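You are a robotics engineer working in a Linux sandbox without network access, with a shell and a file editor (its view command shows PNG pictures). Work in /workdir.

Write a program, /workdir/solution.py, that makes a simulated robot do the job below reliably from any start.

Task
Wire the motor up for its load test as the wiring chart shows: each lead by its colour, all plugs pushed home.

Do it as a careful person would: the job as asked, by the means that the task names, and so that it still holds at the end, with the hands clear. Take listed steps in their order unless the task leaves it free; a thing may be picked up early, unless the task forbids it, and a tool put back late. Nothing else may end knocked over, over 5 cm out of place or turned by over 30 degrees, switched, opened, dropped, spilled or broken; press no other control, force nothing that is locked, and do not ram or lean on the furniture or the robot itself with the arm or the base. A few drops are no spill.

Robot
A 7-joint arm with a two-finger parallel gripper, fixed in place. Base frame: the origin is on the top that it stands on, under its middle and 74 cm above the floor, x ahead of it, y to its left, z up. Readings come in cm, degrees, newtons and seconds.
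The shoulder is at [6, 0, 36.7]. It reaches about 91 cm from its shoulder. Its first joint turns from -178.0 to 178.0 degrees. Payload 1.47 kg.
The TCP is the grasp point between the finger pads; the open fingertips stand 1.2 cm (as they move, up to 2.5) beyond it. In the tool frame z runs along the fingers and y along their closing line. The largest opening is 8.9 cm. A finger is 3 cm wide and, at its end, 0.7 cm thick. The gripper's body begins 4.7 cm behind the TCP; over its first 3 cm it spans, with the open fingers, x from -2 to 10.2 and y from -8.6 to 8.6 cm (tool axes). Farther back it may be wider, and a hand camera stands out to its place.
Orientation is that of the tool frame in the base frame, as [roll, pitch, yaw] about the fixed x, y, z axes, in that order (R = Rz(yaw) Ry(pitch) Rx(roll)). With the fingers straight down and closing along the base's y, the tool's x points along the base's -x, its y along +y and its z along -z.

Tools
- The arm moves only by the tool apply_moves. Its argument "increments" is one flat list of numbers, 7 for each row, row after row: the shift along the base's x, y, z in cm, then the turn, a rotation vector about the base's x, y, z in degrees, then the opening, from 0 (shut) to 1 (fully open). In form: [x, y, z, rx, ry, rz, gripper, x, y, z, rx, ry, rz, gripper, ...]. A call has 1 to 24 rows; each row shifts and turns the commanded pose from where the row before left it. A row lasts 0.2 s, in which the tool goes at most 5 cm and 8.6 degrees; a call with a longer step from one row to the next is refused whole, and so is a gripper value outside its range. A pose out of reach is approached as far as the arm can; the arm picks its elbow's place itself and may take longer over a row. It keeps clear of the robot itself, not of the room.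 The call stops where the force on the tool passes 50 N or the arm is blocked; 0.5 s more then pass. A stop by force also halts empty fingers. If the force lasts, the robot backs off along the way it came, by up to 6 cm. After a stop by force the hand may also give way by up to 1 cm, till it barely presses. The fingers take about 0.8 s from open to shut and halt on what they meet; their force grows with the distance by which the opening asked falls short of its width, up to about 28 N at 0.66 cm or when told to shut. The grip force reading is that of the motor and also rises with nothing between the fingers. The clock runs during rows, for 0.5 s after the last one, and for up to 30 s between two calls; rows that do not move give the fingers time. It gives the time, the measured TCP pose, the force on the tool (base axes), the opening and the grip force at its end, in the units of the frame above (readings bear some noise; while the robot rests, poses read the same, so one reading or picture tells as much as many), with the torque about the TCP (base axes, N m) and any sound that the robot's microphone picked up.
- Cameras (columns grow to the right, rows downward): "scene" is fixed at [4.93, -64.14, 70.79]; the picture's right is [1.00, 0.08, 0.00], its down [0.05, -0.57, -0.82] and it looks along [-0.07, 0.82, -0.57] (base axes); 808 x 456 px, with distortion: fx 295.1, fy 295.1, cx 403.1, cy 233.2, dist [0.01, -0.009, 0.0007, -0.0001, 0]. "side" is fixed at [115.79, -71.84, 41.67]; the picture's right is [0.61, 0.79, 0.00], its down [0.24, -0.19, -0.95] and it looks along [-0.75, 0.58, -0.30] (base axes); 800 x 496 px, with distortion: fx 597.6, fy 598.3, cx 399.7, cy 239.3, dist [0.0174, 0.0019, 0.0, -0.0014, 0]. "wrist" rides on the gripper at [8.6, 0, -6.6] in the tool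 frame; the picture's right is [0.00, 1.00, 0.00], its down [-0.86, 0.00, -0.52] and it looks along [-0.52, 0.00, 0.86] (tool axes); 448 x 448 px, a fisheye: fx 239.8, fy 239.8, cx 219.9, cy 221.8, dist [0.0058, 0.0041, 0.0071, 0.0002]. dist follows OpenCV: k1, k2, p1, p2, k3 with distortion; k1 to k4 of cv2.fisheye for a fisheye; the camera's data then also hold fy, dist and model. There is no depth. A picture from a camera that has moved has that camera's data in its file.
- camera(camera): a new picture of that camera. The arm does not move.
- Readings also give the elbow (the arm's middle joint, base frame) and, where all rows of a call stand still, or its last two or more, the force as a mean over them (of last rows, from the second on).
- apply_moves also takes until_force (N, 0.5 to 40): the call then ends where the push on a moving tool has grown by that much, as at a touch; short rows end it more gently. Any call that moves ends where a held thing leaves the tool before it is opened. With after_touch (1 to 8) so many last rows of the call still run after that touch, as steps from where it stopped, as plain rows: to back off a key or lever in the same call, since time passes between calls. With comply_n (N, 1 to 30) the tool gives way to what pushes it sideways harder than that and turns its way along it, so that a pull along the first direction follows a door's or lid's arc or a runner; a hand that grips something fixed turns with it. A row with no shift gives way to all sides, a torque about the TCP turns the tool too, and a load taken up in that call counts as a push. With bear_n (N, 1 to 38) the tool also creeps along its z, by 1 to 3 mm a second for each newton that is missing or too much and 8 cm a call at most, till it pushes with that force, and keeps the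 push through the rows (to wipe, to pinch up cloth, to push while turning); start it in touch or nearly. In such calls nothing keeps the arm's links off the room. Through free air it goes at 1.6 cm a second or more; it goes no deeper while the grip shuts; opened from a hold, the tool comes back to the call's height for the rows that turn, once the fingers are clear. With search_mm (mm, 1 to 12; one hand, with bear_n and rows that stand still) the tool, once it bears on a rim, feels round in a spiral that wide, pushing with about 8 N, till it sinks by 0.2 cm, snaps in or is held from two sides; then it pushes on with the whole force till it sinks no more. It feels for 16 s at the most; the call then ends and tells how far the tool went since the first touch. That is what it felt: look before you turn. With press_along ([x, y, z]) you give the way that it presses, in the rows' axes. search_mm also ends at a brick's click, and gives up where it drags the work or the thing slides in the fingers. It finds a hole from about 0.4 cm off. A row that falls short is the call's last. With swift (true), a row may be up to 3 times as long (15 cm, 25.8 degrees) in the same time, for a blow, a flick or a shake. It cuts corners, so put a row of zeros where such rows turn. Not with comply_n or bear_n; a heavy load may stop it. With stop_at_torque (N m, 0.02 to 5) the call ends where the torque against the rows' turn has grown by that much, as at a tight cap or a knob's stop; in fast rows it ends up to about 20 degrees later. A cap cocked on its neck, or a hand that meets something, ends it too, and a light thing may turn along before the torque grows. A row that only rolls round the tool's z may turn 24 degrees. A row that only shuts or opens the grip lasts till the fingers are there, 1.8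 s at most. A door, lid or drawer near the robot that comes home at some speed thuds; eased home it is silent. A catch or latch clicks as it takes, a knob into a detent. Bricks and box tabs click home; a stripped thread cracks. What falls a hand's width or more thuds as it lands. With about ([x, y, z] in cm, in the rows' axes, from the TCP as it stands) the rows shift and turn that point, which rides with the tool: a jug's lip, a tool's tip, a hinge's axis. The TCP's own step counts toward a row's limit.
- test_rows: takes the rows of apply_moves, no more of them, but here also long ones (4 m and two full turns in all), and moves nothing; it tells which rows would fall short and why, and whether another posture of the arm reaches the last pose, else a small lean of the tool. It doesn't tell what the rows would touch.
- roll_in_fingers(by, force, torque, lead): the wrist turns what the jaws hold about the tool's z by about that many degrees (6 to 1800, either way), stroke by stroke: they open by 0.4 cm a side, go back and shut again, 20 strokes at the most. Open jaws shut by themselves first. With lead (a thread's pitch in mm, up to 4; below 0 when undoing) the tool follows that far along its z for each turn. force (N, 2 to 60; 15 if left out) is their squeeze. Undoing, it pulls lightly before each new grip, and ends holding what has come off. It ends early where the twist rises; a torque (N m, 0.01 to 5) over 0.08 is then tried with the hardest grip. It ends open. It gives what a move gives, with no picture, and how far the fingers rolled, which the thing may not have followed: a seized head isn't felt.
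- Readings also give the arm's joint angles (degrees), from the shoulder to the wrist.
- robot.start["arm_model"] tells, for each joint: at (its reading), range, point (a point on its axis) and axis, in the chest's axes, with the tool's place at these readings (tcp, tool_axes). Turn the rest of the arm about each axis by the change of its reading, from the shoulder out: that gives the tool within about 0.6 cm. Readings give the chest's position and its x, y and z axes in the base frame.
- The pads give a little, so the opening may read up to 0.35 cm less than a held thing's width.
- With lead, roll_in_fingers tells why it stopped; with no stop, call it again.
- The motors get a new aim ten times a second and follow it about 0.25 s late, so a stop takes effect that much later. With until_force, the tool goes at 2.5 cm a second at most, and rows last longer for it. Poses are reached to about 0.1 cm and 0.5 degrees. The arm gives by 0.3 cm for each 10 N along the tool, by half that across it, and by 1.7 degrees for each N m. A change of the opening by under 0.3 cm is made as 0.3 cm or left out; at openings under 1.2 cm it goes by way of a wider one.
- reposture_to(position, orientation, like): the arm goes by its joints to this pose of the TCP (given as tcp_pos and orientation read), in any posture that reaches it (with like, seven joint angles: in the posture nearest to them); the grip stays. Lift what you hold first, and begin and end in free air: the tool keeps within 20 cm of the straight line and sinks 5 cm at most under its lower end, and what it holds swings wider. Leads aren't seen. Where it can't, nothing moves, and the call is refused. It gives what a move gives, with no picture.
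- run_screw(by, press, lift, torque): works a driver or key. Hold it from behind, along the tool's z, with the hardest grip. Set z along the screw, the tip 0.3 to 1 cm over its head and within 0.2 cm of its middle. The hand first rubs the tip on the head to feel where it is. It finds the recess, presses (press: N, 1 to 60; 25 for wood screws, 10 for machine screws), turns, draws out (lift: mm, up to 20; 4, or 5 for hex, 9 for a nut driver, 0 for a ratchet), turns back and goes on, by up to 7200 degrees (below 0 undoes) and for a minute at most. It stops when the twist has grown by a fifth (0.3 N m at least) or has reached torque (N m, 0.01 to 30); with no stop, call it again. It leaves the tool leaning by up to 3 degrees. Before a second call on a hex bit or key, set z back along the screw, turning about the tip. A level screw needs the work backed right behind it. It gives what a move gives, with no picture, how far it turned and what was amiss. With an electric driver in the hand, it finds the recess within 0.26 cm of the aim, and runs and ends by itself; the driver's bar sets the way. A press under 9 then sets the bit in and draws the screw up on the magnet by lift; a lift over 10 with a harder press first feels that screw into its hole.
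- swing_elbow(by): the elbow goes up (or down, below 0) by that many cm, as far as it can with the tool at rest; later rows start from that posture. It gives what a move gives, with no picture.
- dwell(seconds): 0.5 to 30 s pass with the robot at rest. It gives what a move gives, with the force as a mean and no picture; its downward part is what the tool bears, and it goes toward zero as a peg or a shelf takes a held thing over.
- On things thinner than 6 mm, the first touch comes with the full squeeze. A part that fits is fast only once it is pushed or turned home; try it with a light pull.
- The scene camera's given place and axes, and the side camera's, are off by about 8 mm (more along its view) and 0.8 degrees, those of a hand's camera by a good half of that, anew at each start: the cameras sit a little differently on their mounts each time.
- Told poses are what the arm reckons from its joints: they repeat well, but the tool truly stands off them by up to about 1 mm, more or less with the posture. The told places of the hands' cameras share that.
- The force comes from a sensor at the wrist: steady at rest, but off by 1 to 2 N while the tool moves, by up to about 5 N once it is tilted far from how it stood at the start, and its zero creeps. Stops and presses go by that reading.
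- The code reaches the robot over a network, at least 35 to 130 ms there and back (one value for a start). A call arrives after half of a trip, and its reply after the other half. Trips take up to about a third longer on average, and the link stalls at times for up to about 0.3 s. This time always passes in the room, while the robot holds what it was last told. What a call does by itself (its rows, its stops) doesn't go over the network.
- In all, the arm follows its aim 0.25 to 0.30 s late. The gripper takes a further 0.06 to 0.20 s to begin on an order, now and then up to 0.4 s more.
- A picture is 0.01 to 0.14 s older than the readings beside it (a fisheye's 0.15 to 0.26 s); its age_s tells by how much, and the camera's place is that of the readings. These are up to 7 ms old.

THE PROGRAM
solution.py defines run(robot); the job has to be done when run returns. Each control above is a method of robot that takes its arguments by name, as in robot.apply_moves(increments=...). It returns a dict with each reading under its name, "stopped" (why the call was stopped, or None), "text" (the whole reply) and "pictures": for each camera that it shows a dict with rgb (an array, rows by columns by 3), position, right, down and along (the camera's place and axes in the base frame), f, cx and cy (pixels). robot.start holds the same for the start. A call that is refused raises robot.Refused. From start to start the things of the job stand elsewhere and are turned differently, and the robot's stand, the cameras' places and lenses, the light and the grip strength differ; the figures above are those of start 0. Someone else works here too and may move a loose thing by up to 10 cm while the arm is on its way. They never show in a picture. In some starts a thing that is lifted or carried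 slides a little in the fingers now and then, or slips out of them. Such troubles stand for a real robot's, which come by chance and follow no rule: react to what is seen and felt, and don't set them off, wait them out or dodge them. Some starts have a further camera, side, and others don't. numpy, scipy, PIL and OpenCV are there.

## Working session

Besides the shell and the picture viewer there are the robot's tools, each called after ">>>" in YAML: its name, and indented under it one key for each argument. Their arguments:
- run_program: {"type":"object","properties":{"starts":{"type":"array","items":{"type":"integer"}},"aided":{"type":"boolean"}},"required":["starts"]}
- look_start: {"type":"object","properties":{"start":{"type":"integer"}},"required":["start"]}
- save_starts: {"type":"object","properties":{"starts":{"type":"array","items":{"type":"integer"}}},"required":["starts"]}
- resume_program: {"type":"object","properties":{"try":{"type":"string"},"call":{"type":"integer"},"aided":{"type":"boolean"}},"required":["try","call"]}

Start 0 reads:
time_s: 0.0
tcp_pos: [41.64, 20.07, 33.49]
orientation: [-179.8, -0.1, 179.8]
contact_force: [0.0, 0.0, 0.0]
ft_torque: [0.0, 0.0, 0.0]
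finger_gap: 8.88
finger_force: 0.1
joint angles: [55.1, -12.7, -24.0, 127.8, -5.8, 64.1, -145.6]
elbow: [6.71, -2.7, 66.31]
chest position: [0.01, -0.01, 36.68]
chest axes: [[1.0, 0.0, 0.0], [0.0, 1.0, 0.0], [0.0, 0.0, 1.0]]
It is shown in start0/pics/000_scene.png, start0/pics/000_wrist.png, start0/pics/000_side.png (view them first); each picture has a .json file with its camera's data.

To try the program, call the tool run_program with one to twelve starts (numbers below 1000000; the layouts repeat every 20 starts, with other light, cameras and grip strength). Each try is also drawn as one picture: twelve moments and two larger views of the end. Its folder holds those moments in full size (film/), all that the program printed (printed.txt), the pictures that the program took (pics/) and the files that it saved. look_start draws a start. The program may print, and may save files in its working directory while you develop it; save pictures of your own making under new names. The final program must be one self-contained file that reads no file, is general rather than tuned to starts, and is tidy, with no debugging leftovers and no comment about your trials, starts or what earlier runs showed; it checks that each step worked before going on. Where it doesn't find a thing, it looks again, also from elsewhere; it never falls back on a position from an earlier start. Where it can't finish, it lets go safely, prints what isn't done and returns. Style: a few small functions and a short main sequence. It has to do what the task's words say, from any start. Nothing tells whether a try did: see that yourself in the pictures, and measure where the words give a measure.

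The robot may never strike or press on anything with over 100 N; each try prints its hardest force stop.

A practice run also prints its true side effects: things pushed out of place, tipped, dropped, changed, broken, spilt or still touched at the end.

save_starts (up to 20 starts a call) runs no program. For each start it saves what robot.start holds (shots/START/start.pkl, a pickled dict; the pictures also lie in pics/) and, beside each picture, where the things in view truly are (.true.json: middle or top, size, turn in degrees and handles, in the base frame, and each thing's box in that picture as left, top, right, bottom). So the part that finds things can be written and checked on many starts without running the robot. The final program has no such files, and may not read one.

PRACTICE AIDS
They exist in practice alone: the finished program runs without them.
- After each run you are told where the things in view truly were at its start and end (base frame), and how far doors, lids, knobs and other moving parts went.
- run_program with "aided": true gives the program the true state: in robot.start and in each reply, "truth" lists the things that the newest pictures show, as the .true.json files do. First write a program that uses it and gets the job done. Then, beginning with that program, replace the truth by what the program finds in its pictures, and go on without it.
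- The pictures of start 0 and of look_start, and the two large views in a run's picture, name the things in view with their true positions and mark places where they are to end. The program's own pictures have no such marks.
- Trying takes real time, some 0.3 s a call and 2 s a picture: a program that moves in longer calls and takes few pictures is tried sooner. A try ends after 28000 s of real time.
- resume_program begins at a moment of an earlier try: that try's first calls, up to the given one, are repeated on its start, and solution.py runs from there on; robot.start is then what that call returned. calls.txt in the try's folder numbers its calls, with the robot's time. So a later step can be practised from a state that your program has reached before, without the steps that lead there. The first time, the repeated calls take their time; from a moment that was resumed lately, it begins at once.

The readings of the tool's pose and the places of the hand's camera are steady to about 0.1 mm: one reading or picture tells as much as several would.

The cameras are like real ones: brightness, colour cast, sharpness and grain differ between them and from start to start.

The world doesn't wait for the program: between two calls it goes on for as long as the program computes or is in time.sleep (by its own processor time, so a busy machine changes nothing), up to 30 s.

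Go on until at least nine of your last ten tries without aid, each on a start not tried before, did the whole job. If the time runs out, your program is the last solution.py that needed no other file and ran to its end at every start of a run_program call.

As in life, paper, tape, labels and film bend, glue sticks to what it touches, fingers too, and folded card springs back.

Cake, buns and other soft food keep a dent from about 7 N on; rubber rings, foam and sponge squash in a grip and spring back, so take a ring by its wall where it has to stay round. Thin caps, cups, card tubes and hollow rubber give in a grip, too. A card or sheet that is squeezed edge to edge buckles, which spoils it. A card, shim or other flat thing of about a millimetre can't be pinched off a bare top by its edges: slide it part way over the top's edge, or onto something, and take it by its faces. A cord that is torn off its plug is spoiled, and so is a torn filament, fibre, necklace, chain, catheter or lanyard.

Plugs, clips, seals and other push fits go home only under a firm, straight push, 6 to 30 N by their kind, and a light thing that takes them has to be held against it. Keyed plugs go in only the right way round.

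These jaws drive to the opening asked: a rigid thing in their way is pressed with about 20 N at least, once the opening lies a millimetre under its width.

```bash
cd /workdir; ls -laR . | head -50; nproc; free -g; python3 -c "import cv2, scipy, numpy; print(cv2.__version__, scipy.__version__, numpy.__version__)"; for f in start0/pics/*.json; do echo $f; cat $f; echo; done
```

```text
.:
total 16
drwxr-xr-x  4 agent agent 4096 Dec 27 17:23 .
drwxr-xr-x 22 root  root  4096 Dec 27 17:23 ..
drwxr-xr-x  2 agent agent 4096 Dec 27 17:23 pics
drwxr-xr-x  3 agent agent 4096 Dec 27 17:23 start0

./pics:
total 8
drwxr-xr-x 2 agent agent 4096 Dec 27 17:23 .
drwxr-xr-x 4 agent agent 4096 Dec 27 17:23 ..

./start0:
total 12
drwxr-xr-x 3 agent agent 4096 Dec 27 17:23 .
drwxr-xr-x 4 agent agent 4096 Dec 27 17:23 ..
drwxr-xr-x 2 agent agent 4096 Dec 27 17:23 pics

./start0/pics:
total 1380
drwxr-xr-x 2 agent agent   4096 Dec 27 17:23 .
drwxr-xr-x 3 agent agent   4096 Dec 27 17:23 ..
-rw-r--r-- 1 agent agent    269 Jan  1  1970 000_scene.json
-rw-r--r-- 1 agent agent 521779 Jan  1  1970 000_scene.png
-rw-r--r-- 1 agent agent    270 Jan  1  1970 000_side.json
-rw-r--r-- 1 agent agent 548711 Jan  1  1970 000_side.png
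-rw-r--r-- 1 agent agent    267 Jan  1  1970 000_wrist.json
-rw-r--r-- 1 agent agent 318012 Jan  1  1970 000_wrist.png
2
               total        used        free      shared  buff/cache   available
Mem:               3           0           3           0           0           3
Swap:              0           0           0
4.12.0 1.16.1 2.3.5
start0/pics/000_scene.json
{"position": [4.93, -64.14, 70.79], "right": [0.9968, 0.0795, 0.0], "down": [0.0455, -0.5709, -0.8198], "along": [-0.0651, 0.8172, -0.5727], "f": 295.1, "cx": 403.1, "cy": 233.2, "fy": 295.1, "dist": [0.01, -0.009, 0.0007, -0.0001, 0], "model": "radial", "age_s": 0.09}
start0/pics/000_side.json
{"position": [115.79, -71.84, 41.67], "right": [0.613, 0.7901, 0.0], "down": [0.2407, -0.1868, -0.9525], "along": [-0.7525, 0.5838, -0.3047], "f": 597.6, "cx": 399.7, "cy": 239.3, "fy": 598.3, "dist": [0.0174, 0.0019, 0.0, -0.0014, 0], "model": "radial", "age_s": 0.109}
start0/pics/000_wrist.json
{"position": [33.12, 20.12, 40.23], "right": [0.0013, 1.0, -0.003], "down": [0.8578, 0.0005, 0.5141], "along": [0.5141, -0.0032, -0.8578], "f": 239.8, "cx": 219.9, "cy": 221.8, "fy": 239.8, "dist": [0.0058, 0.0041, 0.0071, 0.0002], "model": "fisheye", "age_s": 0.172}
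```

View /workdir/start0/pics/000_scene.png

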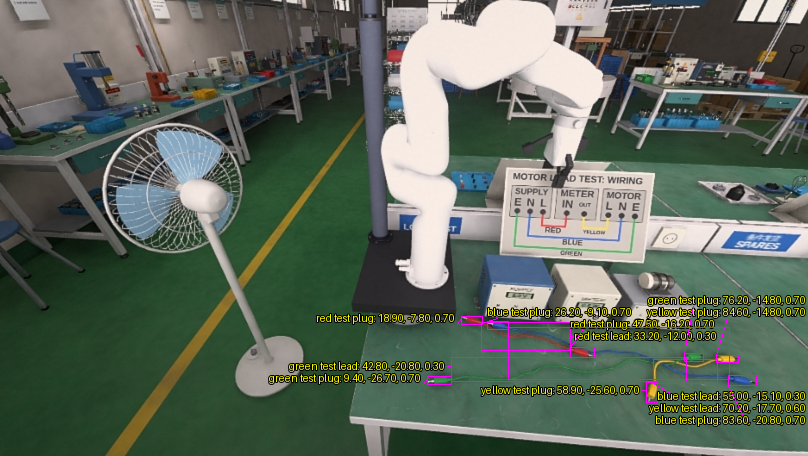

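View /workdir/start0/pics/000_wrist.png

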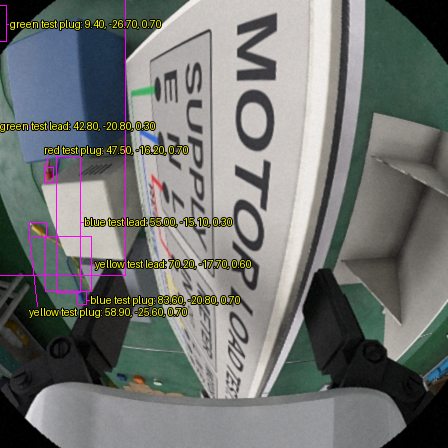

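View /workdir/start0/pics/000_side.png

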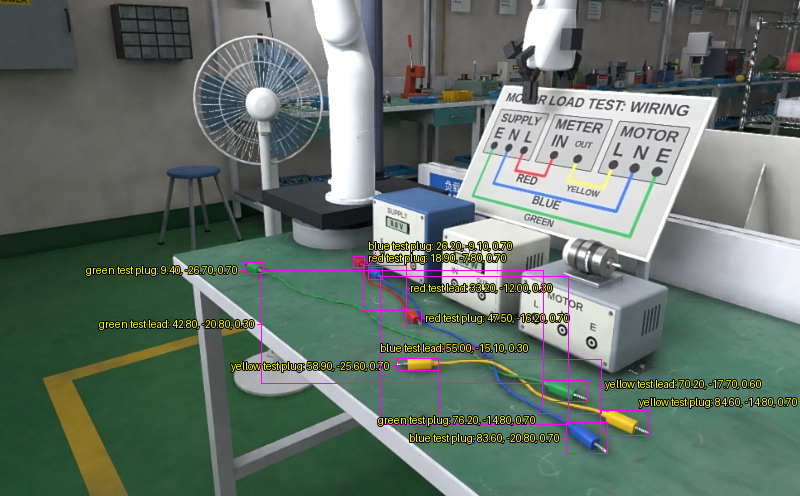

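>>> save_starts:
  starts: [0,1,2,3,4,5,6,7,8,9,10,11,12,13,14,15,16,17,18,19]

```text
shots/0: start.pkl, pics/000_scene.true.json, pics/000_wrist.true.json, pics/000_side.true.json
shots/1: start.pkl, pics/000_scene.true.json, pics/000_wrist.true.json, pics/000_side.true.json
shots/2: start.pkl, pics/000_scene.true.json, pics/000_wrist.true.json, pics/000_side.true.json
shots/3: start.pkl, pics/000_scene.true.json, pics/000_wrist.true.json, pics/000_side.true.json
shots/4: start.pkl, pics/000_scene.true.json, pics/000_wrist.true.json, pics/000_side.true.json
shots/5: start.pkl, pics/000_scene.true.json, pics/000_wrist.true.json, pics/000_side.true.json
shots/6: start.pkl, pics/000_scene.true.json, pics/000_wrist.true.json, pics/000_side.true.json
shots/7: start.pkl, pics/000_scene.true.json, pics/000_wrist.true.json, pics/000_side.true.json
shots/8: start.pkl, pics/000_scene.true.json, pics/000_wrist.true.json, pics/000_side.true.json
shots/9: start.pkl, pics/000_scene.true.json, pics/000_wrist.true.json, pics/000_side.true.json
shots/10: start.pkl, pics/000_scene.true.json, pics/000_wrist.true.json, pics/000_side.true.json
shots/11: start.pkl, pics/000_scene.true.json, pics/000_wrist.true.json, pics/000_side.true.json
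shots/12: start.pkl, pics/000_scene.true.json, pics/000_wrist.true.json, pics/000_side.true.json
shots/13: start.pkl, pics/000_scene.true.json, pics/000_wrist.true.json, pics/000_side.true.json
shots/14: start.pkl, pics/000_scene.true.json, pics/000_wrist.true.json, pics/000_side.true.json
shots/15: start.pkl, pics/000_scene.true.json, pics/000_wrist.true.json, pics/000_side.true.json
shots/16: start.pkl, pics/000_scene.true.json, pics/000_wrist.true.json, pics/000_side.true.json
shots/17: start.pkl, pics/000_scene.true.json, pics/000_wrist.true.json, pics/000_side.true.json
shots/18: start.pkl, pics/000_scene.true.json, pics/000_wrist.true.json, pics/000_side.true.json
shots/19: start.pkl, pics/000_scene.true.json, pics/000_wrist.true.json, pics/000_side.true.json
```

```bash
cd /workdir; ls shots/0/pics shots/1/pics; cat shots/0/pics/000_scene.true.json; echo; cat shots/0/pics/000_side.true.json; python3 -c "
import pickle
d=pickle.load(open('shots/0/start.pkl','rb'))
for k,v in d.items():
    if k=='pictures':
        for c,p in v.items(): print(c,{a:(b if a!='rgb' else b.shape) for a,b in p.items()})
    else: print(k,repr(v))
for s in range(20):
    d=pickle.load(open(f'shots/{s}/start.pkl','rb'))
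    print(s,d['tcp_pos'],d['orientation'],{c:(p['rgb'].shape,p['position'],p['f']) for c,p in d['pictures'].items()})
"
```

```text
shots/0/pics:
000_scene.json
000_scene.png
000_scene.true.json
000_side.json
000_side.png
000_side.true.json
000_wrist.json
000_wrist.png
000_wrist.true.json

shots/1/pics:
000_scene.json
000_scene.png
000_scene.true.json
000_side.json
000_side.png
000_side.true.json
000_wrist.json
000_wrist.png
000_wrist.true.json
{"time_s": 0.0, "things": [{"name": "red test lead", "centre": [33.2, -12.0, 0.3], "corners": [[21.8, -8.7, 0.7], [21.8, -8.7, 0.7], [44.6, -15.3, 0.7], [44.6, -15.3, 0.7]], "top_z": 0.7, "box": [481, 322, 570, 350]}, {"name": "red test plug", "centre": [18.9, -7.8, 0.7], "size": [1.3, 1.3, 4.8], "yaw": 175.0, "tilt": 90, "foot_top_z": [0.0, 1.3], "box": [461, 316, 482, 324]}, {"name": "red test plug", "centre": [47.5, -16.2, 0.7], "size": [1.3, 1.3, 4.8], "yaw": 125.0, "tilt": 90, "foot_top_z": [0.0, 1.3], "box": [570, 347, 594, 357]}, {"name": "yellow test lead", "centre": [70.2, -17.7, 0.6], "corners": [[81.6, -15.2, 0.7], [60.8, -23.3, 0.9], [60.8, -23.3, 0.9], [81.6, -15.2, 0.7]], "top_z": 1.0, "box": [653, 359, 717, 383]}, {"name": "yellow test plug", "centre": [58.9, -25.6, 0.7], "size": [1.3, 1.3, 4.8], "yaw": 51.0, "tilt": 87, "foot_top_z": [-0.1, 1.5], "box": [646, 382, 657, 402]}, {"name": "yellow test plug", "centre": [84.6, -14.8, 0.7], "size": [1.3, 1.3, 4.8], "yaw": 157.0, "tilt": 90, "foot_top_z": [0.0, 1.3], "box": [716, 355, 738, 362]}, {"name": "blue test lead", "centre": [55.0, -15.1, 0.3], "corners": [[29.1, -9.7, 0.7], [29.1, -9.7, 0.7], [80.7, -20.2, 0.7], [80.7, -20.2, 0.7]], "top_z": 0.7, "box": [508, 327, 729, 379]}, {"name": "blue test plug", "centre": [26.2, -9.1, 0.7], "size": [1.3, 1.3, 4.8], "yaw":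 139.0, "tilt": 90, "foot_top_z": [0.0, 1.3], "box": [487, 321, 508, 329]}, {"name": "blue test plug", "centre": [83.6, -20.8, 0.7], "size": [1.3, 1.3, 4.8], "yaw": -159.0, "tilt": 90, "foot_top_z": [0.0, 1.3], "box": [728, 375, 756, 385]}, {"name": "green test lead", "centre": [42.8, -20.8, 0.3], "corners": [[73.3, -15.5, 0.9], [12.4, -26.1, 0.7], [12.4, -26.1, 0.7], [73.3, -15.5, 0.9]], "top_z": 0.9, "box": [451, 357, 686, 381]}, {"name": "green test plug", "centre": [9.4, -26.7, 0.7], "size": [1.3, 1.3, 4.8], "yaw": -155.0, "tilt": 90, "foot_top_z": [0.0, 1.3], "box": [427, 376, 451, 384]}, {"name": "green test plug", "centre": [76.2, -14.8, 0.7], "size": [1.3, 1.3, 4.8], "yaw": 14.0, "tilt": 87, "foot_top_z": [-0.1, 1.5], "box": [684, 353, 703, 361]}]}
{"time_s": 0.0, "things": [{"name": "red test lead", "centre": [33.2, -12.0, 0.3], "corners": [[21.8, -8.7, 0.7], [21.8, -8.7, 0.7], [44.6, -15.3, 0.7], [44.6, -15.3, 0.7]], "top_z": 0.7, "box": [363, 265, 406, 310]}, {"name": "red test plug", "centre": [18.9, -7.8, 0.7], "size": [1.3, 1.3, 4.8], "yaw": 175.0, "tilt": 90, "foot_top_z": [0.0, 1.3], "box": [353, 256, 364, 267]}, {"name": "red test plug", "centre": [47.5, -16.2, 0.7], "size": [1.3, 1.3, 4.8], "yaw": 125.0, "tilt": 90, "foot_top_z": [0.0, 1.3], "box": [405, 309, 421, 325]}, {"name": "yellow test lead", "centre": [70.2, -17.7, 0.6], "corners": [[81.6, -15.2, 0.7], [60.8, -23.3, 0.9], [60.8, -23.3, 0.9], [81.6, -15.2, 0.7]], "top_z": 1.0, "box": [438, 359, 601, 413]}, {"name": "yellow test plug", "centre": [58.9, -25.6, 0.7], "size": [1.3, 1.3, 4.8], "yaw": 51.0, "tilt": 87, "foot_top_z": [-0.1, 1.5], "box": [396, 358, 438, 370]}, {"name": "yellow test plug", "centre": [84.6, -14.8, 0.7], "size": [1.3, 1.3, 4.8], "yaw": 157.0, "tilt": 90, "foot_top_z": [0.0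, 1.3], "box": [600, 410, 649, 435]}, {"name": "blue test lead", "centre": [55.0, -15.1, 0.3], "corners": [[29.1, -9.7, 0.7], [29.1, -9.7, 0.7], [80.7, -20.2, 0.7], [80.7, -20.2, 0.7]], "top_z": 0.7, "box": [380, 276, 568, 424]}, {"name": "blue test plug", "centre": [26.2, -9.1, 0.7], "size": [1.3, 1.3, 4.8], "yaw": 139.0, "tilt": 90, "foot_top_z": [0.0, 1.3], "box": [368, 267, 382, 279]}, {"name": "blue test plug", "centre": [83.6, -20.8, 0.7], "size": [1.3, 1.3, 4.8], "yaw": -159.0, "tilt": 90, "foot_top_z": [0.0, 1.3], "box": [566, 422, 607, 453]}, {"name": "green test lead", "centre": [42.8, -20.8, 0.3], "corners": [[73.3, -15.5, 0.9], [12.4, -26.1, 0.7], [12.4, -26.1, 0.7], [73.3, -15.5, 0.9]], "top_z": 0.9, "box": [261, 270, 543, 383]}, {"name": "green test plug", "centre": [9.4, -26.7, 0.7], "size": [1.3, 1.3, 4.8], "yaw": -155.0, "tilt": 90, "foot_top_z": [0.0, 1.3], "box": [244, 262, 263, 273]}, {"name": "green test plug", "centre": [76.2, -14.8, 0.7], "size": [1.3, 1.3, 4.8], "yaw": 14.0, "tilt": 87, "foot_top_z": [-0.1, 1.5], "box": [542, 380, 587, 401]}]}stopped None
text 'time_s: 0.0\ntcp_pos: [41.64, 20.07, 33.49]\norientation: [-179.8, -0.1, 179.8]\ncontact_force: [0.0, 0.0, 0.0]\nft_torque: [0.0, 0.0, 0.0]\nfinger_gap: 8.88\nfinger_force: 0.1\njoint angles: [55.1, -12.7, -24.0, 127.8, -5.8, 64.1, -145.6]\nelbow: [6.71, -2.7, 66.31]\nchest position: [0.01, -0.01, 36.68]\nchest axes: [[1.0, 0.0, 0.0], [0.0, 1.0, 0.0], [0.0, 0.0, 1.0]]'
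time_s 0.0
tcp_pos [41.64, 20.07, 33.49]
orientation [-179.8, -0.1, 179.8]
contact_force [0.0, 0.0, 0.0]
ft_torque [0.0, 0.0, 0.0]
finger_gap 8.88
finger_force 0.1
joint angles [55.1, -12.7, -24.0, 127.8, -5.8, 64.1, -145.6]
elbow [6.71, -2.7, 66.31]
chest position [0.01, -0.01, 36.68]
chest axes [[1.0, 0.0, 0.0], [0.0, 1.0, 0.0], [0.0, 0.0, 1.0]]
scene {'position': array([  4.93, -64.14,  70.79]), 'right': array([0.9968, 0.0795, 0.    ]), 'down': array([ 0.0455, -0.5709, -0.8198]), 'along': array([-0.0651,  0.8172, -0.5727]), 'f': 295.1, 'cx': 403.1, 'cy': 233.2, 'fy': 295.1, 'dist': array([ 0.01  , -0.009 ,  0.0007, -0.0001,  0.    ]), 'model': 'radial', 'age_s': 0.09, 'rgb': (456, 808, 3)}
wrist {'position': array([33.12, 20.12, 40.23]), 'right': array([ 0.0013,  1.    , -0.003 ]), 'down': array([8.578e-01, 5.000e-04, 5.141e-01]), 'along': array([ 0.5141, -0.0032, -0.8578]), 'f': 239.8, 'cx': 219.9, 'cy': 221.8, 'fy': 239.8, 'dist': array([0.0058, 0.0041, 0.0071, 0.0002]), 'model': 'fisheye', 'age_s': 0.172, 'rgb': (448, 448, 3)}
side {'position': array([115.79, -71.84,  41.67]), 'right': array([0.613 , 0.7901, 0.    ]), 'down': array([ 0.2407, -0.1868, -0.9525]), 'along': array([-0.7525,  0.5838, -0.3047]), 'f': 597.6, 'cx': 399.7, 'cy': 239.3, 'fy': 598.3, 'dist': array([ 0.0174,  0.0019,  0.    , -0.0014,  0.    ]), 'model': 'radial', 'age_s': 0.109, 'rgb': (496, 800, 3)}
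arm_model {'at': [55.13, -12.7, -24.0, 127.85, -5.78, 64.12, -145.64], 'range': [[-175.0, 175.0], [-116.0, 118.0], [-175.0, 175.0], [-3.0, 181.0], [-175.0, 175.0], [-95.0, 178.0], [-175.0, 175.0]], 'point': [[6.0, 0.0, 0.0], [6.0, 0.0, 0.0], [2.32, -5.28, 28.59], [6.74, -2.67, 29.64], [35.43, 15.88, 21.5], [35.43, 15.88, 21.5], [41.69, 20.12, 11.77]], 'axis': [[0.0, 0.0, 1.0], [-0.8204, 0.5717, 0.0], [-0.1257, -0.1803, 0.9755], [-0.5226, 0.8479, 0.0894], [0.743, 0.5044, -0.44], [-0.5621, 0.8271, -0.001], [-0.0026, -0.003, -1.0]], 'slides': [False, False, False, False, False, False, False], 'tcp': [41.65, 20.07, -3.21], 'tool_axes': [[-1.0, 0.0027, 0.0026], [0.0027, 1.0, -0.003], [-0.0026, -0.003, -1.0]]}
0 [41.64, 20.07, 33.49] [-179.8, -0.1, 179.8] {'scene': ((456, 808, 3), array([  4.93, -64.14,  70.79]), 295.1), 'wrist': ((448, 448, 3), array([33.12, 20.12, 40.23]), 239.8), 'side': ((496, 800, 3), array([115.79, -71.84,  41.67]), 597.6)}
1 [46.25, -2.49, 32.24] [-180.0, 0.0, -179.9] {'scene': ((456, 808, 3), array([ 22.14, -49.23,  54.69]), 378.1), 'wrist': ((448, 448, 3), array([37.68, -2.46, 38.93]), 239.8), 'side': ((496, 800, 3), array([-20.32, -71.07,  36.41]), 630.4)}
2 [34.79, -26.97, 36.3] [-180.0, 0.0, 180.0] {'scene': ((456, 808, 3), array([  5.79, -64.58,  54.84]), 319.8), 'wrist': ((448, 448, 3), array([ 26.06, -26.94,  43.  ]), 239.8), 'side': ((496, 800, 3), array([  39.65, -127.49,   38.91]), 659.8)}
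3 [18.6, -42.18, 37.61] [-179.9, 0.0, -179.8] {'scene': ((456, 808, 3), array([  5.2 , -64.23,  54.7 ]), 345.9), 'wrist': ((448, 448, 3), array([  9.88, -42.24,  44.35]), 239.8), 'side': ((496, 800, 3), array([  60.73, -124.71,   36.11]), 628.5)}
4 [45.33, -9.48, 35.0] [180.0, 0.0, 180.0] {'scene': ((456, 808, 3), array([  5.34, -49.3 ,  54.69]), 322.4), 'wrist': ((448, 448, 3), array([36.75, -9.48, 41.68]), 239.8), 'side': ((496, 800, 3), array([103.04, -87.73,  58.57]), 637.5)}
5 [44.08, -13.98, 31.79] [-180.0, 0.0, -179.9] {'scene': ((456, 808, 3), array([ 22.45, -49.47,  54.59]), 315.3), 'wrist': ((448, 448, 3), array([ 35.4 , -14.01,  38.46]), 239.8), 'side': ((496, 800, 3), array([120.99, -77.58,  44.23]), 615.3)}
6 [29.8, -39.76, 37.3] [-180.0, 0.0, -180.0] {'scene': ((456, 808, 3), array([ 40.45, -64.2 ,  54.88]), 300.2), 'wrist': ((448, 448, 3), array([ 21.07, -39.78,  43.99]), 239.8), 'side': ((496, 800, 3), array([120.14, -68.56,  39.41]), 599.0)}
7 [44.47, 7.94, 34.61] [-179.7, 0.0, -180.0] {'scene': ((456, 808, 3), array([ 22.19, -63.98,  54.62]), 347.1), 'wrist': ((448, 448, 3), array([35.87,  8.03, 41.31]), 239.8), 'side': ((496, 800, 3), array([132.22, -30.58,  38.97]), 543.5)}
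8 [46.32, 17.11, 36.38] [-180.0, 0.0, -180.0] {'scene': ((456, 808, 3), array([  5.48, -64.38,  70.68]), 368.8), 'wrist': ((448, 448, 3), array([37.75, 17.15, 43.08]), 239.8), 'side': ((496, 800, 3), array([117.35, -65.65,  34.08]), 628.2)}
9 [39.41, -24.21, 36.32] [180.0, 0.0, -180.0] {'scene': ((456, 808, 3), array([ 21.93, -49.15,  54.77]), 333.5), 'wrist': ((448, 448, 3), array([ 30.86, -24.29,  43.02]), 239.8), 'side': ((496, 800, 3), array([116.08, -73.19,  44.85]), 619.7)}
10 [38.16, 8.83, 39.19] [-180.0, 0.0, -180.0] {'scene': ((456, 808, 3), array([ 22.54, -64.37,  54.74]), 305.3), 'wrist': ((448, 448, 3), array([29.51,  8.74, 45.86]), 239.8), 'side': ((496, 800, 3), array([115.94, -61.95,  55.86]), 544.2)}
11 [40.39, -17.63, 41.03] [-180.0, 0.0, -180.0] {'scene': ((456, 808, 3), array([ 22.6 , -64.76,  70.57]), 294.6), 'wrist': ((448, 448, 3), array([ 31.69, -17.7 ,  47.73]), 239.8), 'side': ((496, 800, 3), array([124.44, -74.18,  38.38]), 650.7)}
12 [48.97, 1.74, 35.02] [-180.0, -0.1, 179.9] {'scene': ((456, 808, 3), array([  5.64, -49.54,  54.7 ]), 302.4), 'wrist': ((448, 448, 3), array([40.26,  1.72, 41.74]), 239.8), 'side': ((496, 800, 3), array([134.99, -23.24,  51.21]), 541.5)}
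13 [46.22, -2.73, 31.21] [-180.0, -0.1, -179.9] {'scene': ((456, 808, 3), array([ 22.09, -64.33,  70.59]), 347.2), 'wrist': ((448, 448, 3), array([37.51, -2.82, 37.93]), 239.8), 'side': ((496, 800, 3), array([119.13, -56.84,  44.8 ]), 535.0)}
14 [52.86, -0.29, 36.3] [-180.0, 0.0, -180.0] {'scene': ((456, 808, 3), array([ 39.97, -64.23,  70.67]), 386.3), 'wrist': ((448, 448, 3), array([44.3 , -0.26, 43.  ]), 239.8), 'side': ((496, 800, 3), array([121.63, -73.07,  40.12]), 651.2)}
15 [39.23, 3.72, 36.9] [-180.0, 0.0, 180.0] {'scene': ((456, 808, 3), array([ 40.29, -49.58,  70.47]), 321.3), 'wrist': ((448, 448, 3), array([30.67,  3.72, 43.61]), 239.8), 'side': ((496, 800, 3), array([125.91, -68.92,  47.88]), 659.3)}
16 [39.25, -32.49, 38.97] [180.0, 0.0, -180.0] {'scene': ((456, 808, 3), array([  5.14, -64.43,  70.51]), 308.2), 'wrist': ((448, 448, 3), array([ 30.61, -32.54,  45.67]), 239.8), 'side': ((496, 800, 3), array([118.66, -65.67,  40.36]), 628.8)}
17 [21.42, -42.19, 36.0] [-180.0, 0.0, -180.0] {'scene': ((456, 808, 3), array([  4.85, -64.22,  54.7 ]), 275.0), 'wrist': ((448, 448, 3), array([ 12.77, -42.27,  42.7 ]), 239.8), 'side': ((496, 800, 3), array([125.12, -44.49,  35.36]), 546.2)}
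18 [19.13, -32.53, 37.46] [-180.0, 0.0, 180.0] {'scene': ((456, 808, 3), array([ 39.84, -64.46,  70.5 ]), 360.4), 'wrist': ((448, 448, 3), array([ 10.49, -32.62,  44.14]), 239.8), 'side': ((496, 800, 3), array([-18.08, -73.98,  52.11]), 680.4)}
19 [21.57, -36.05, 38.32] [-180.0, 0.0, 180.0] {'scene': ((456, 808, 3), array([ 22.56, -64.32,  54.82]), 297.1), 'wrist': ((448, 448, 3), array([ 12.84, -35.98,  45.04]), 239.8), 'side': ((496, 800, 3), array([126.66, -45.32,  53.68]), 539.7)}
```

```bash
cd /workdir; mkdir -p view; python3 -c "
import pickle, numpy as np, cv2
for g in range(5):
    rows=[]
    for s in range(g*4,g*4+4):
        d=pickle.load(open(f'shots/{s}/start.pkl','rb'))
        a=d['pictures']['scene']['rgb']; b=d['pictures']['side']['rgb']
        a=cv2.copyMakeBorder(a,0,40,0,0,0)
        im=np.hstack([a,b]).copy()
        cv2.putText(im,str(s),(10,30),0,1,(255,255,0),2)
        rows.append(im)
    cv2.imwrite(f'view/all{g}.png',np.vstack(rows)[:,:,::-1])
"
```

```text
(no output)
```

View /workdir/view/all0.png

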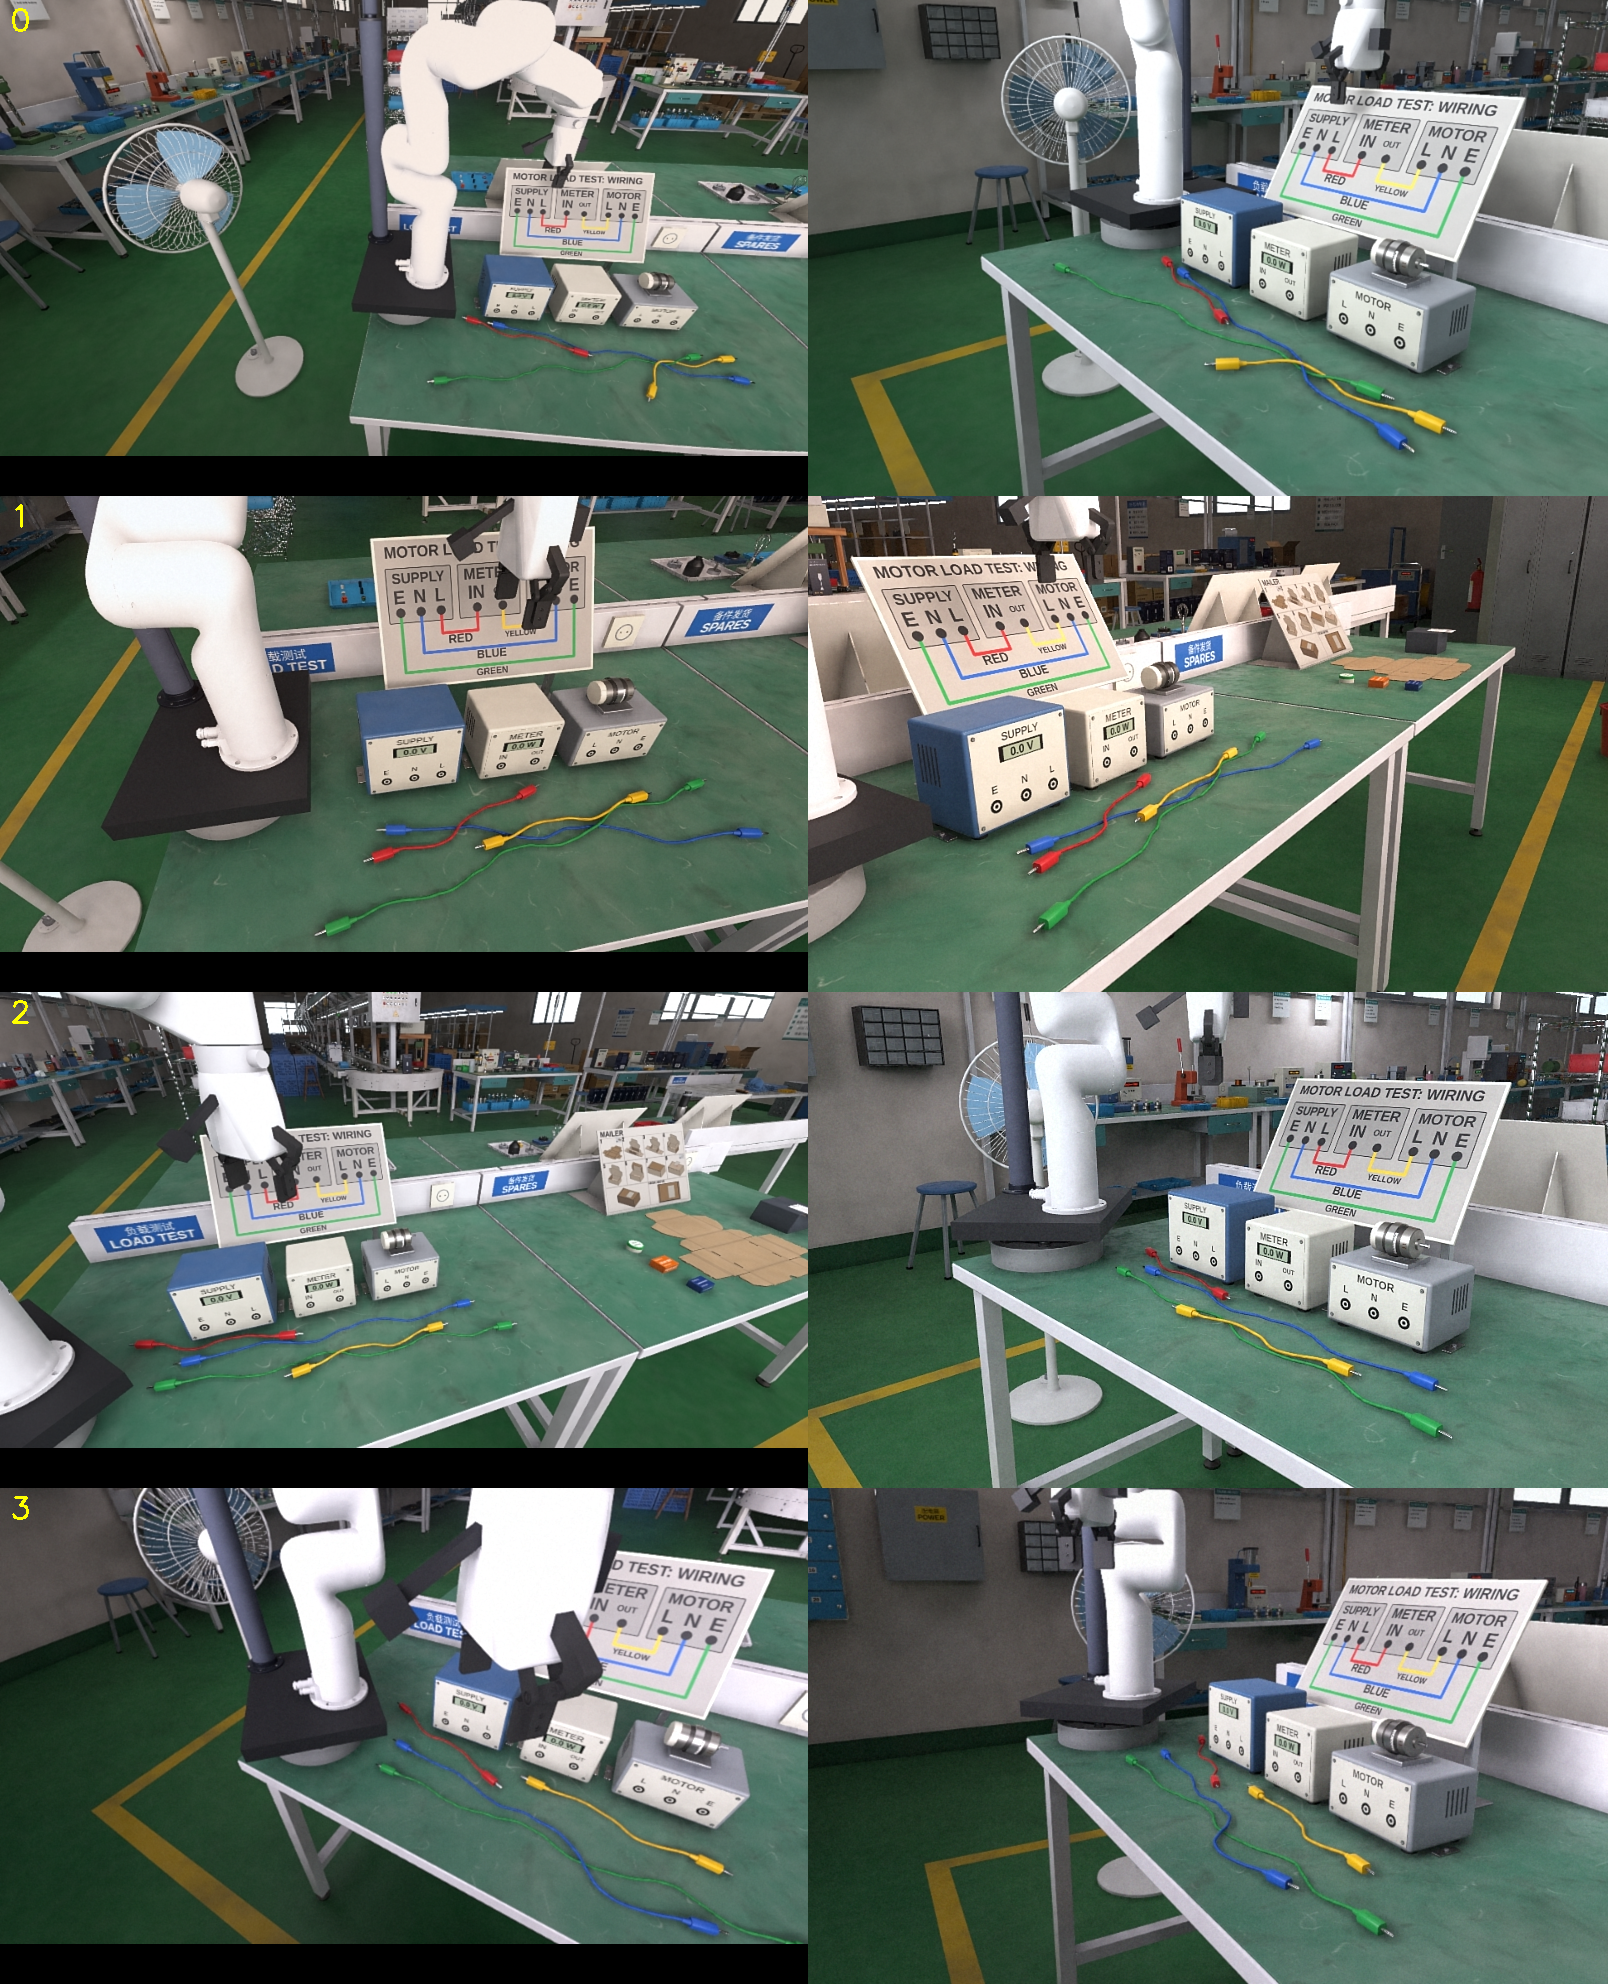

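View /workdir/view/all1.png

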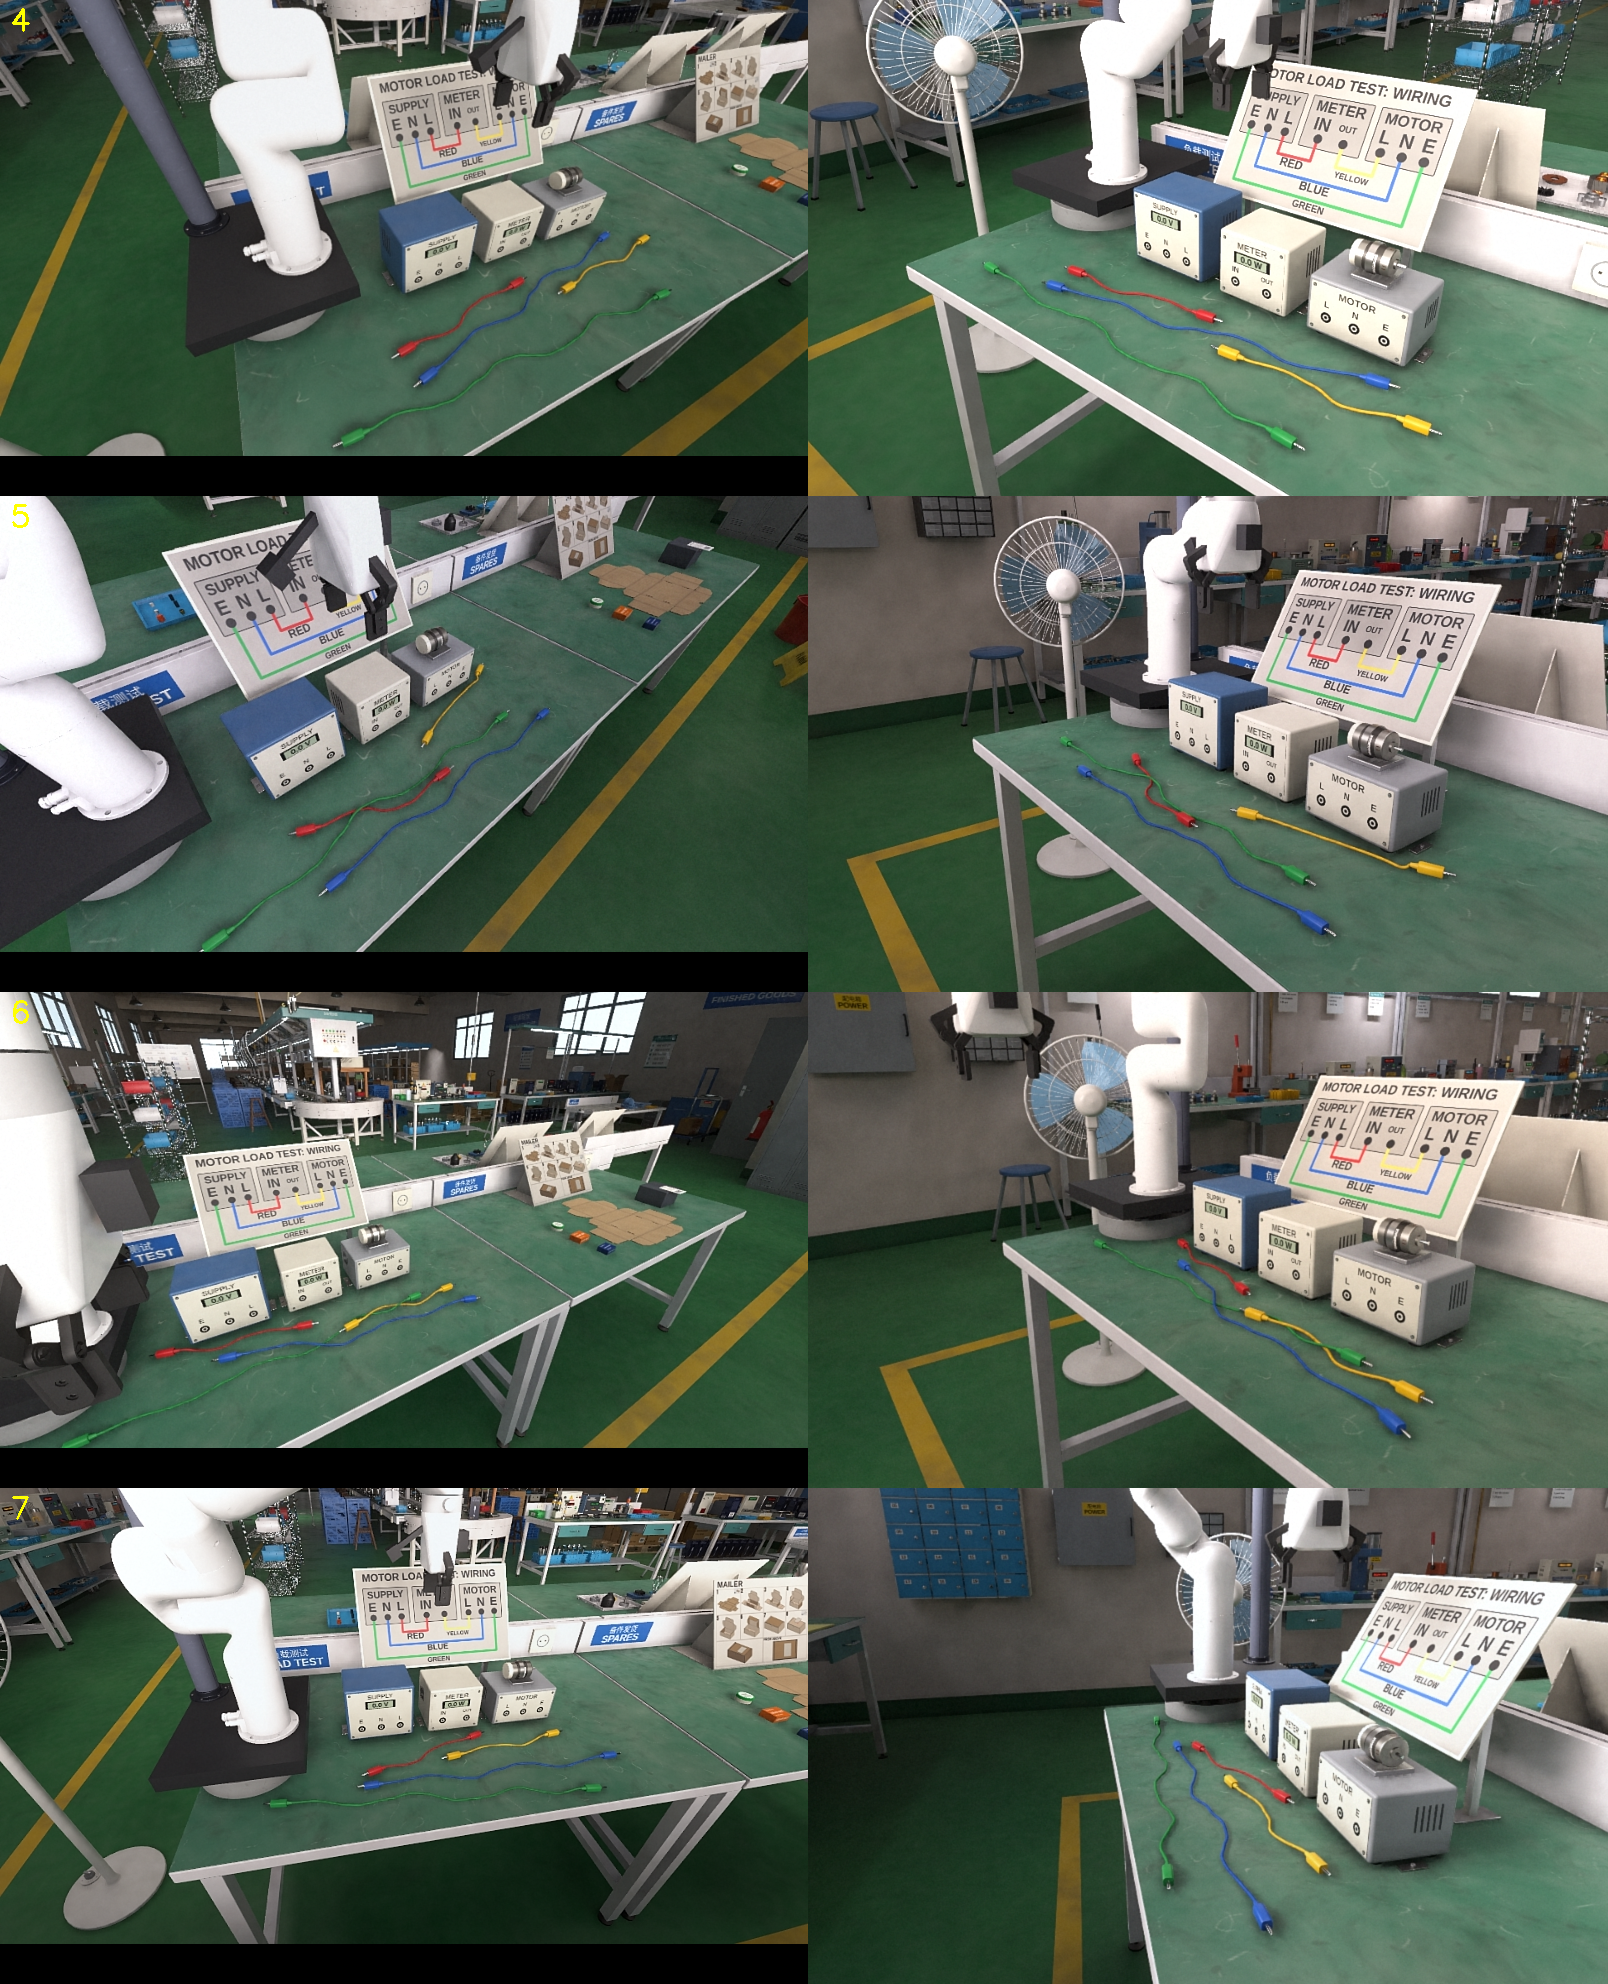

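```bash
cd /workdir; python3 -c "
import pickle, numpy as np, cv2
ims=[]
for s in range(8,20):
    d=pickle.load(open(f'shots/{s}/start.pkl','rb'))
    im=d['pictures']['side']['rgb'].copy()
    im=cv2.resize(im,(600,372),interpolation=cv2.INTER_AREA)
    cv2.putText(im,str(s),(10,30),0,1,(255,255,0),2)
    ims.append(im)
cv2.imwrite('view/a.png',np.vstack([np.hstack(ims[i:i+3]) for i in range(0,12,3)])[:,:,::-1])
import json
for s in range(20):
    T={}
    for c in ['scene','side','wrist']:
        for t in json.load(open(f'shots/{s}/pics/000_{c}.true.json'))['things']:
            T[(t['name'],tuple(t['centre']))]=t
    print(s,' '.join(f\"{k[0][0]}({k[1][0]:.0f},{k[1][1]:.0f},{k[1][2]})\" for k,t in T.items() if 'plug' in k[0]), set(k[0] for k in T if 'test' not in k[0]))
"
```

```text
0 r(19,-8,0.7) r(48,-16,0.7) y(59,-26,0.7) y(85,-15,0.7) b(26,-9,0.7) b(84,-21,0.7) g(9,-27,0.7) g(76,-15,0.7) set()
1 r(23,-19,0.7) r(52,-11,0.7) y(40,-20,0.7) y(70,-15,0.8) b(26,-14,0.7) b(83,-25,0.7) g(16,-28,0.7) g(82,-14,0.7) set()
2 r(20,2,0.7) r(36,-23,0.7) y(30,-30,0.7) y(53,-50,0.7) b(22,-10,0.7) b(62,-53,0.7) g(17,-11,0.7) g(60,-63,0.7) set()
3 r(21,3,0.7) r(32,-25,0.7) y(39,-27,0.7) y(58,-50,0.7) b(17,-10,0.7) b(50,-57,0.7) g(12,-16,0.7) g(60,-64,0.7) set()
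4 r(18,-23,0.7) r(47,-19,0.7) y(54,-25,0.7) y(84,-21,0.7) b(19,-29,0.7) b(76,-16,0.7) g(4,-32,0.7) g(72,-34,0.7) set()
5 r(24,-20,0.7) r(52,-28,0.7) y(55,-19,0.7) y(83,-10,0.7) b(23,-31,0.7) b(82,-31,0.7) g(6,-27,0.7) g(74,-26,0.7) set()
6 r(17,-1,0.7) r(46,-8,0.7) y(54,-13,0.7) y(84,-12,0.7) b(29,-9,0.7) b(86,-19,0.7) g(7,-16,0.7) g(74,-11,0.7) set()
7 r(27,-9,0.7) r(56,0,0.7) y(46,-7,0.7) y(76,-3,0.7) b(26,-13,0.7) b(84,-13,0.7) g(7,-14,0.7) g(74,-22,0.7) set()
8 r(26,-16,0.7) r(55,-8,0.7) y(49,-11,0.7) y(79,-8,0.7) b(20,-12,0.7) b(79,-13,0.7) g(8,-24,0.7) g(76,-21,0.7) set()
9 r(27,-11,0.7) r(56,-5,0.7) y(46,-8,0.7) y(76,-7,0.7) b(22,-22,0.7) b(81,-18,0.7) g(21,-16,0.7) g(88,-15,0.7) set()
10 r(15,-24,0.7) r(42,-14,0.7) y(46,-26,0.7) y(74,-15,0.7) b(22,-15,0.7) b(78,-29,0.7) g(13,-34,0.7) g(79,-20,0.7) set()
11 r(18,-21,0.7) r(47,-17,0.7) y(58,-12,0.7) y(87,-7,0.7) b(29,-11,0.7) b(87,-22,0.7) g(8,-20,0.7) g(75,-16,0.7) set()
12 r(27,-10,0.7) r(55,2,0.7) y(59,-10,0.7) y(87,-0,0.7) b(8,-15,0.7) b(67,-12,0.7) g(7,-21,0.7) g(75,-21,0.7) set()
13 r(23,-9,0.7) r(52,-18,1.0) y(44,-23,0.7) y(72,-15,0.7) b(17,-21,0.7) b(75,-10,0.7) g(8,-32,0.7) g(75,-33,0.7) set()
14 r(11,-15,0.7) r(40,-24,0.7) y(52,-14,0.7) y(82,-14,0.7) b(18,-30,0.7) b(77,-25,0.7) g(12,-33,0.7) g(80,-35,0.7) set()
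15 r(16,-20,0.7) r(45,-13,0.7) y(59,-14,0.7) y(88,-7,0.7) b(20,-26,0.7) b(78,-15,0.7) g(10,-30,0.7) g(77,-26,0.7) set()
16 r(8,-14,0.7) r(37,-16,0.7) y(46,-20,0.7) y(76,-17,0.7) b(12,-22,0.7) b(70,-29,0.7) g(3,-31,0.7) g(70,-19,0.7) set()
17 r(15,-13,0.7) r(44,-8,0.7) y(41,-20,0.7) y(70,-15,0.7) b(14,-17,0.7) b(72,-10,0.7) g(9,-30,0.7) g(77,-32,0.7) set()
18 r(19,-18,0.7) r(46,-9,0.7) y(61,-16,0.7) y(89,-4,0.7) b(17,-13,0.7) b(76,-9,0.7) g(16,-22,0.7) g(84,-24,0.7) set()
19 r(26,-13,0.7) r(55,-6,0.7) y(45,-4,0.7) y(72,-15,0.7) b(27,-22,0.7) b(86,-13,0.7) g(8,-16,0.7) g(75,-26,0.7) set()
```

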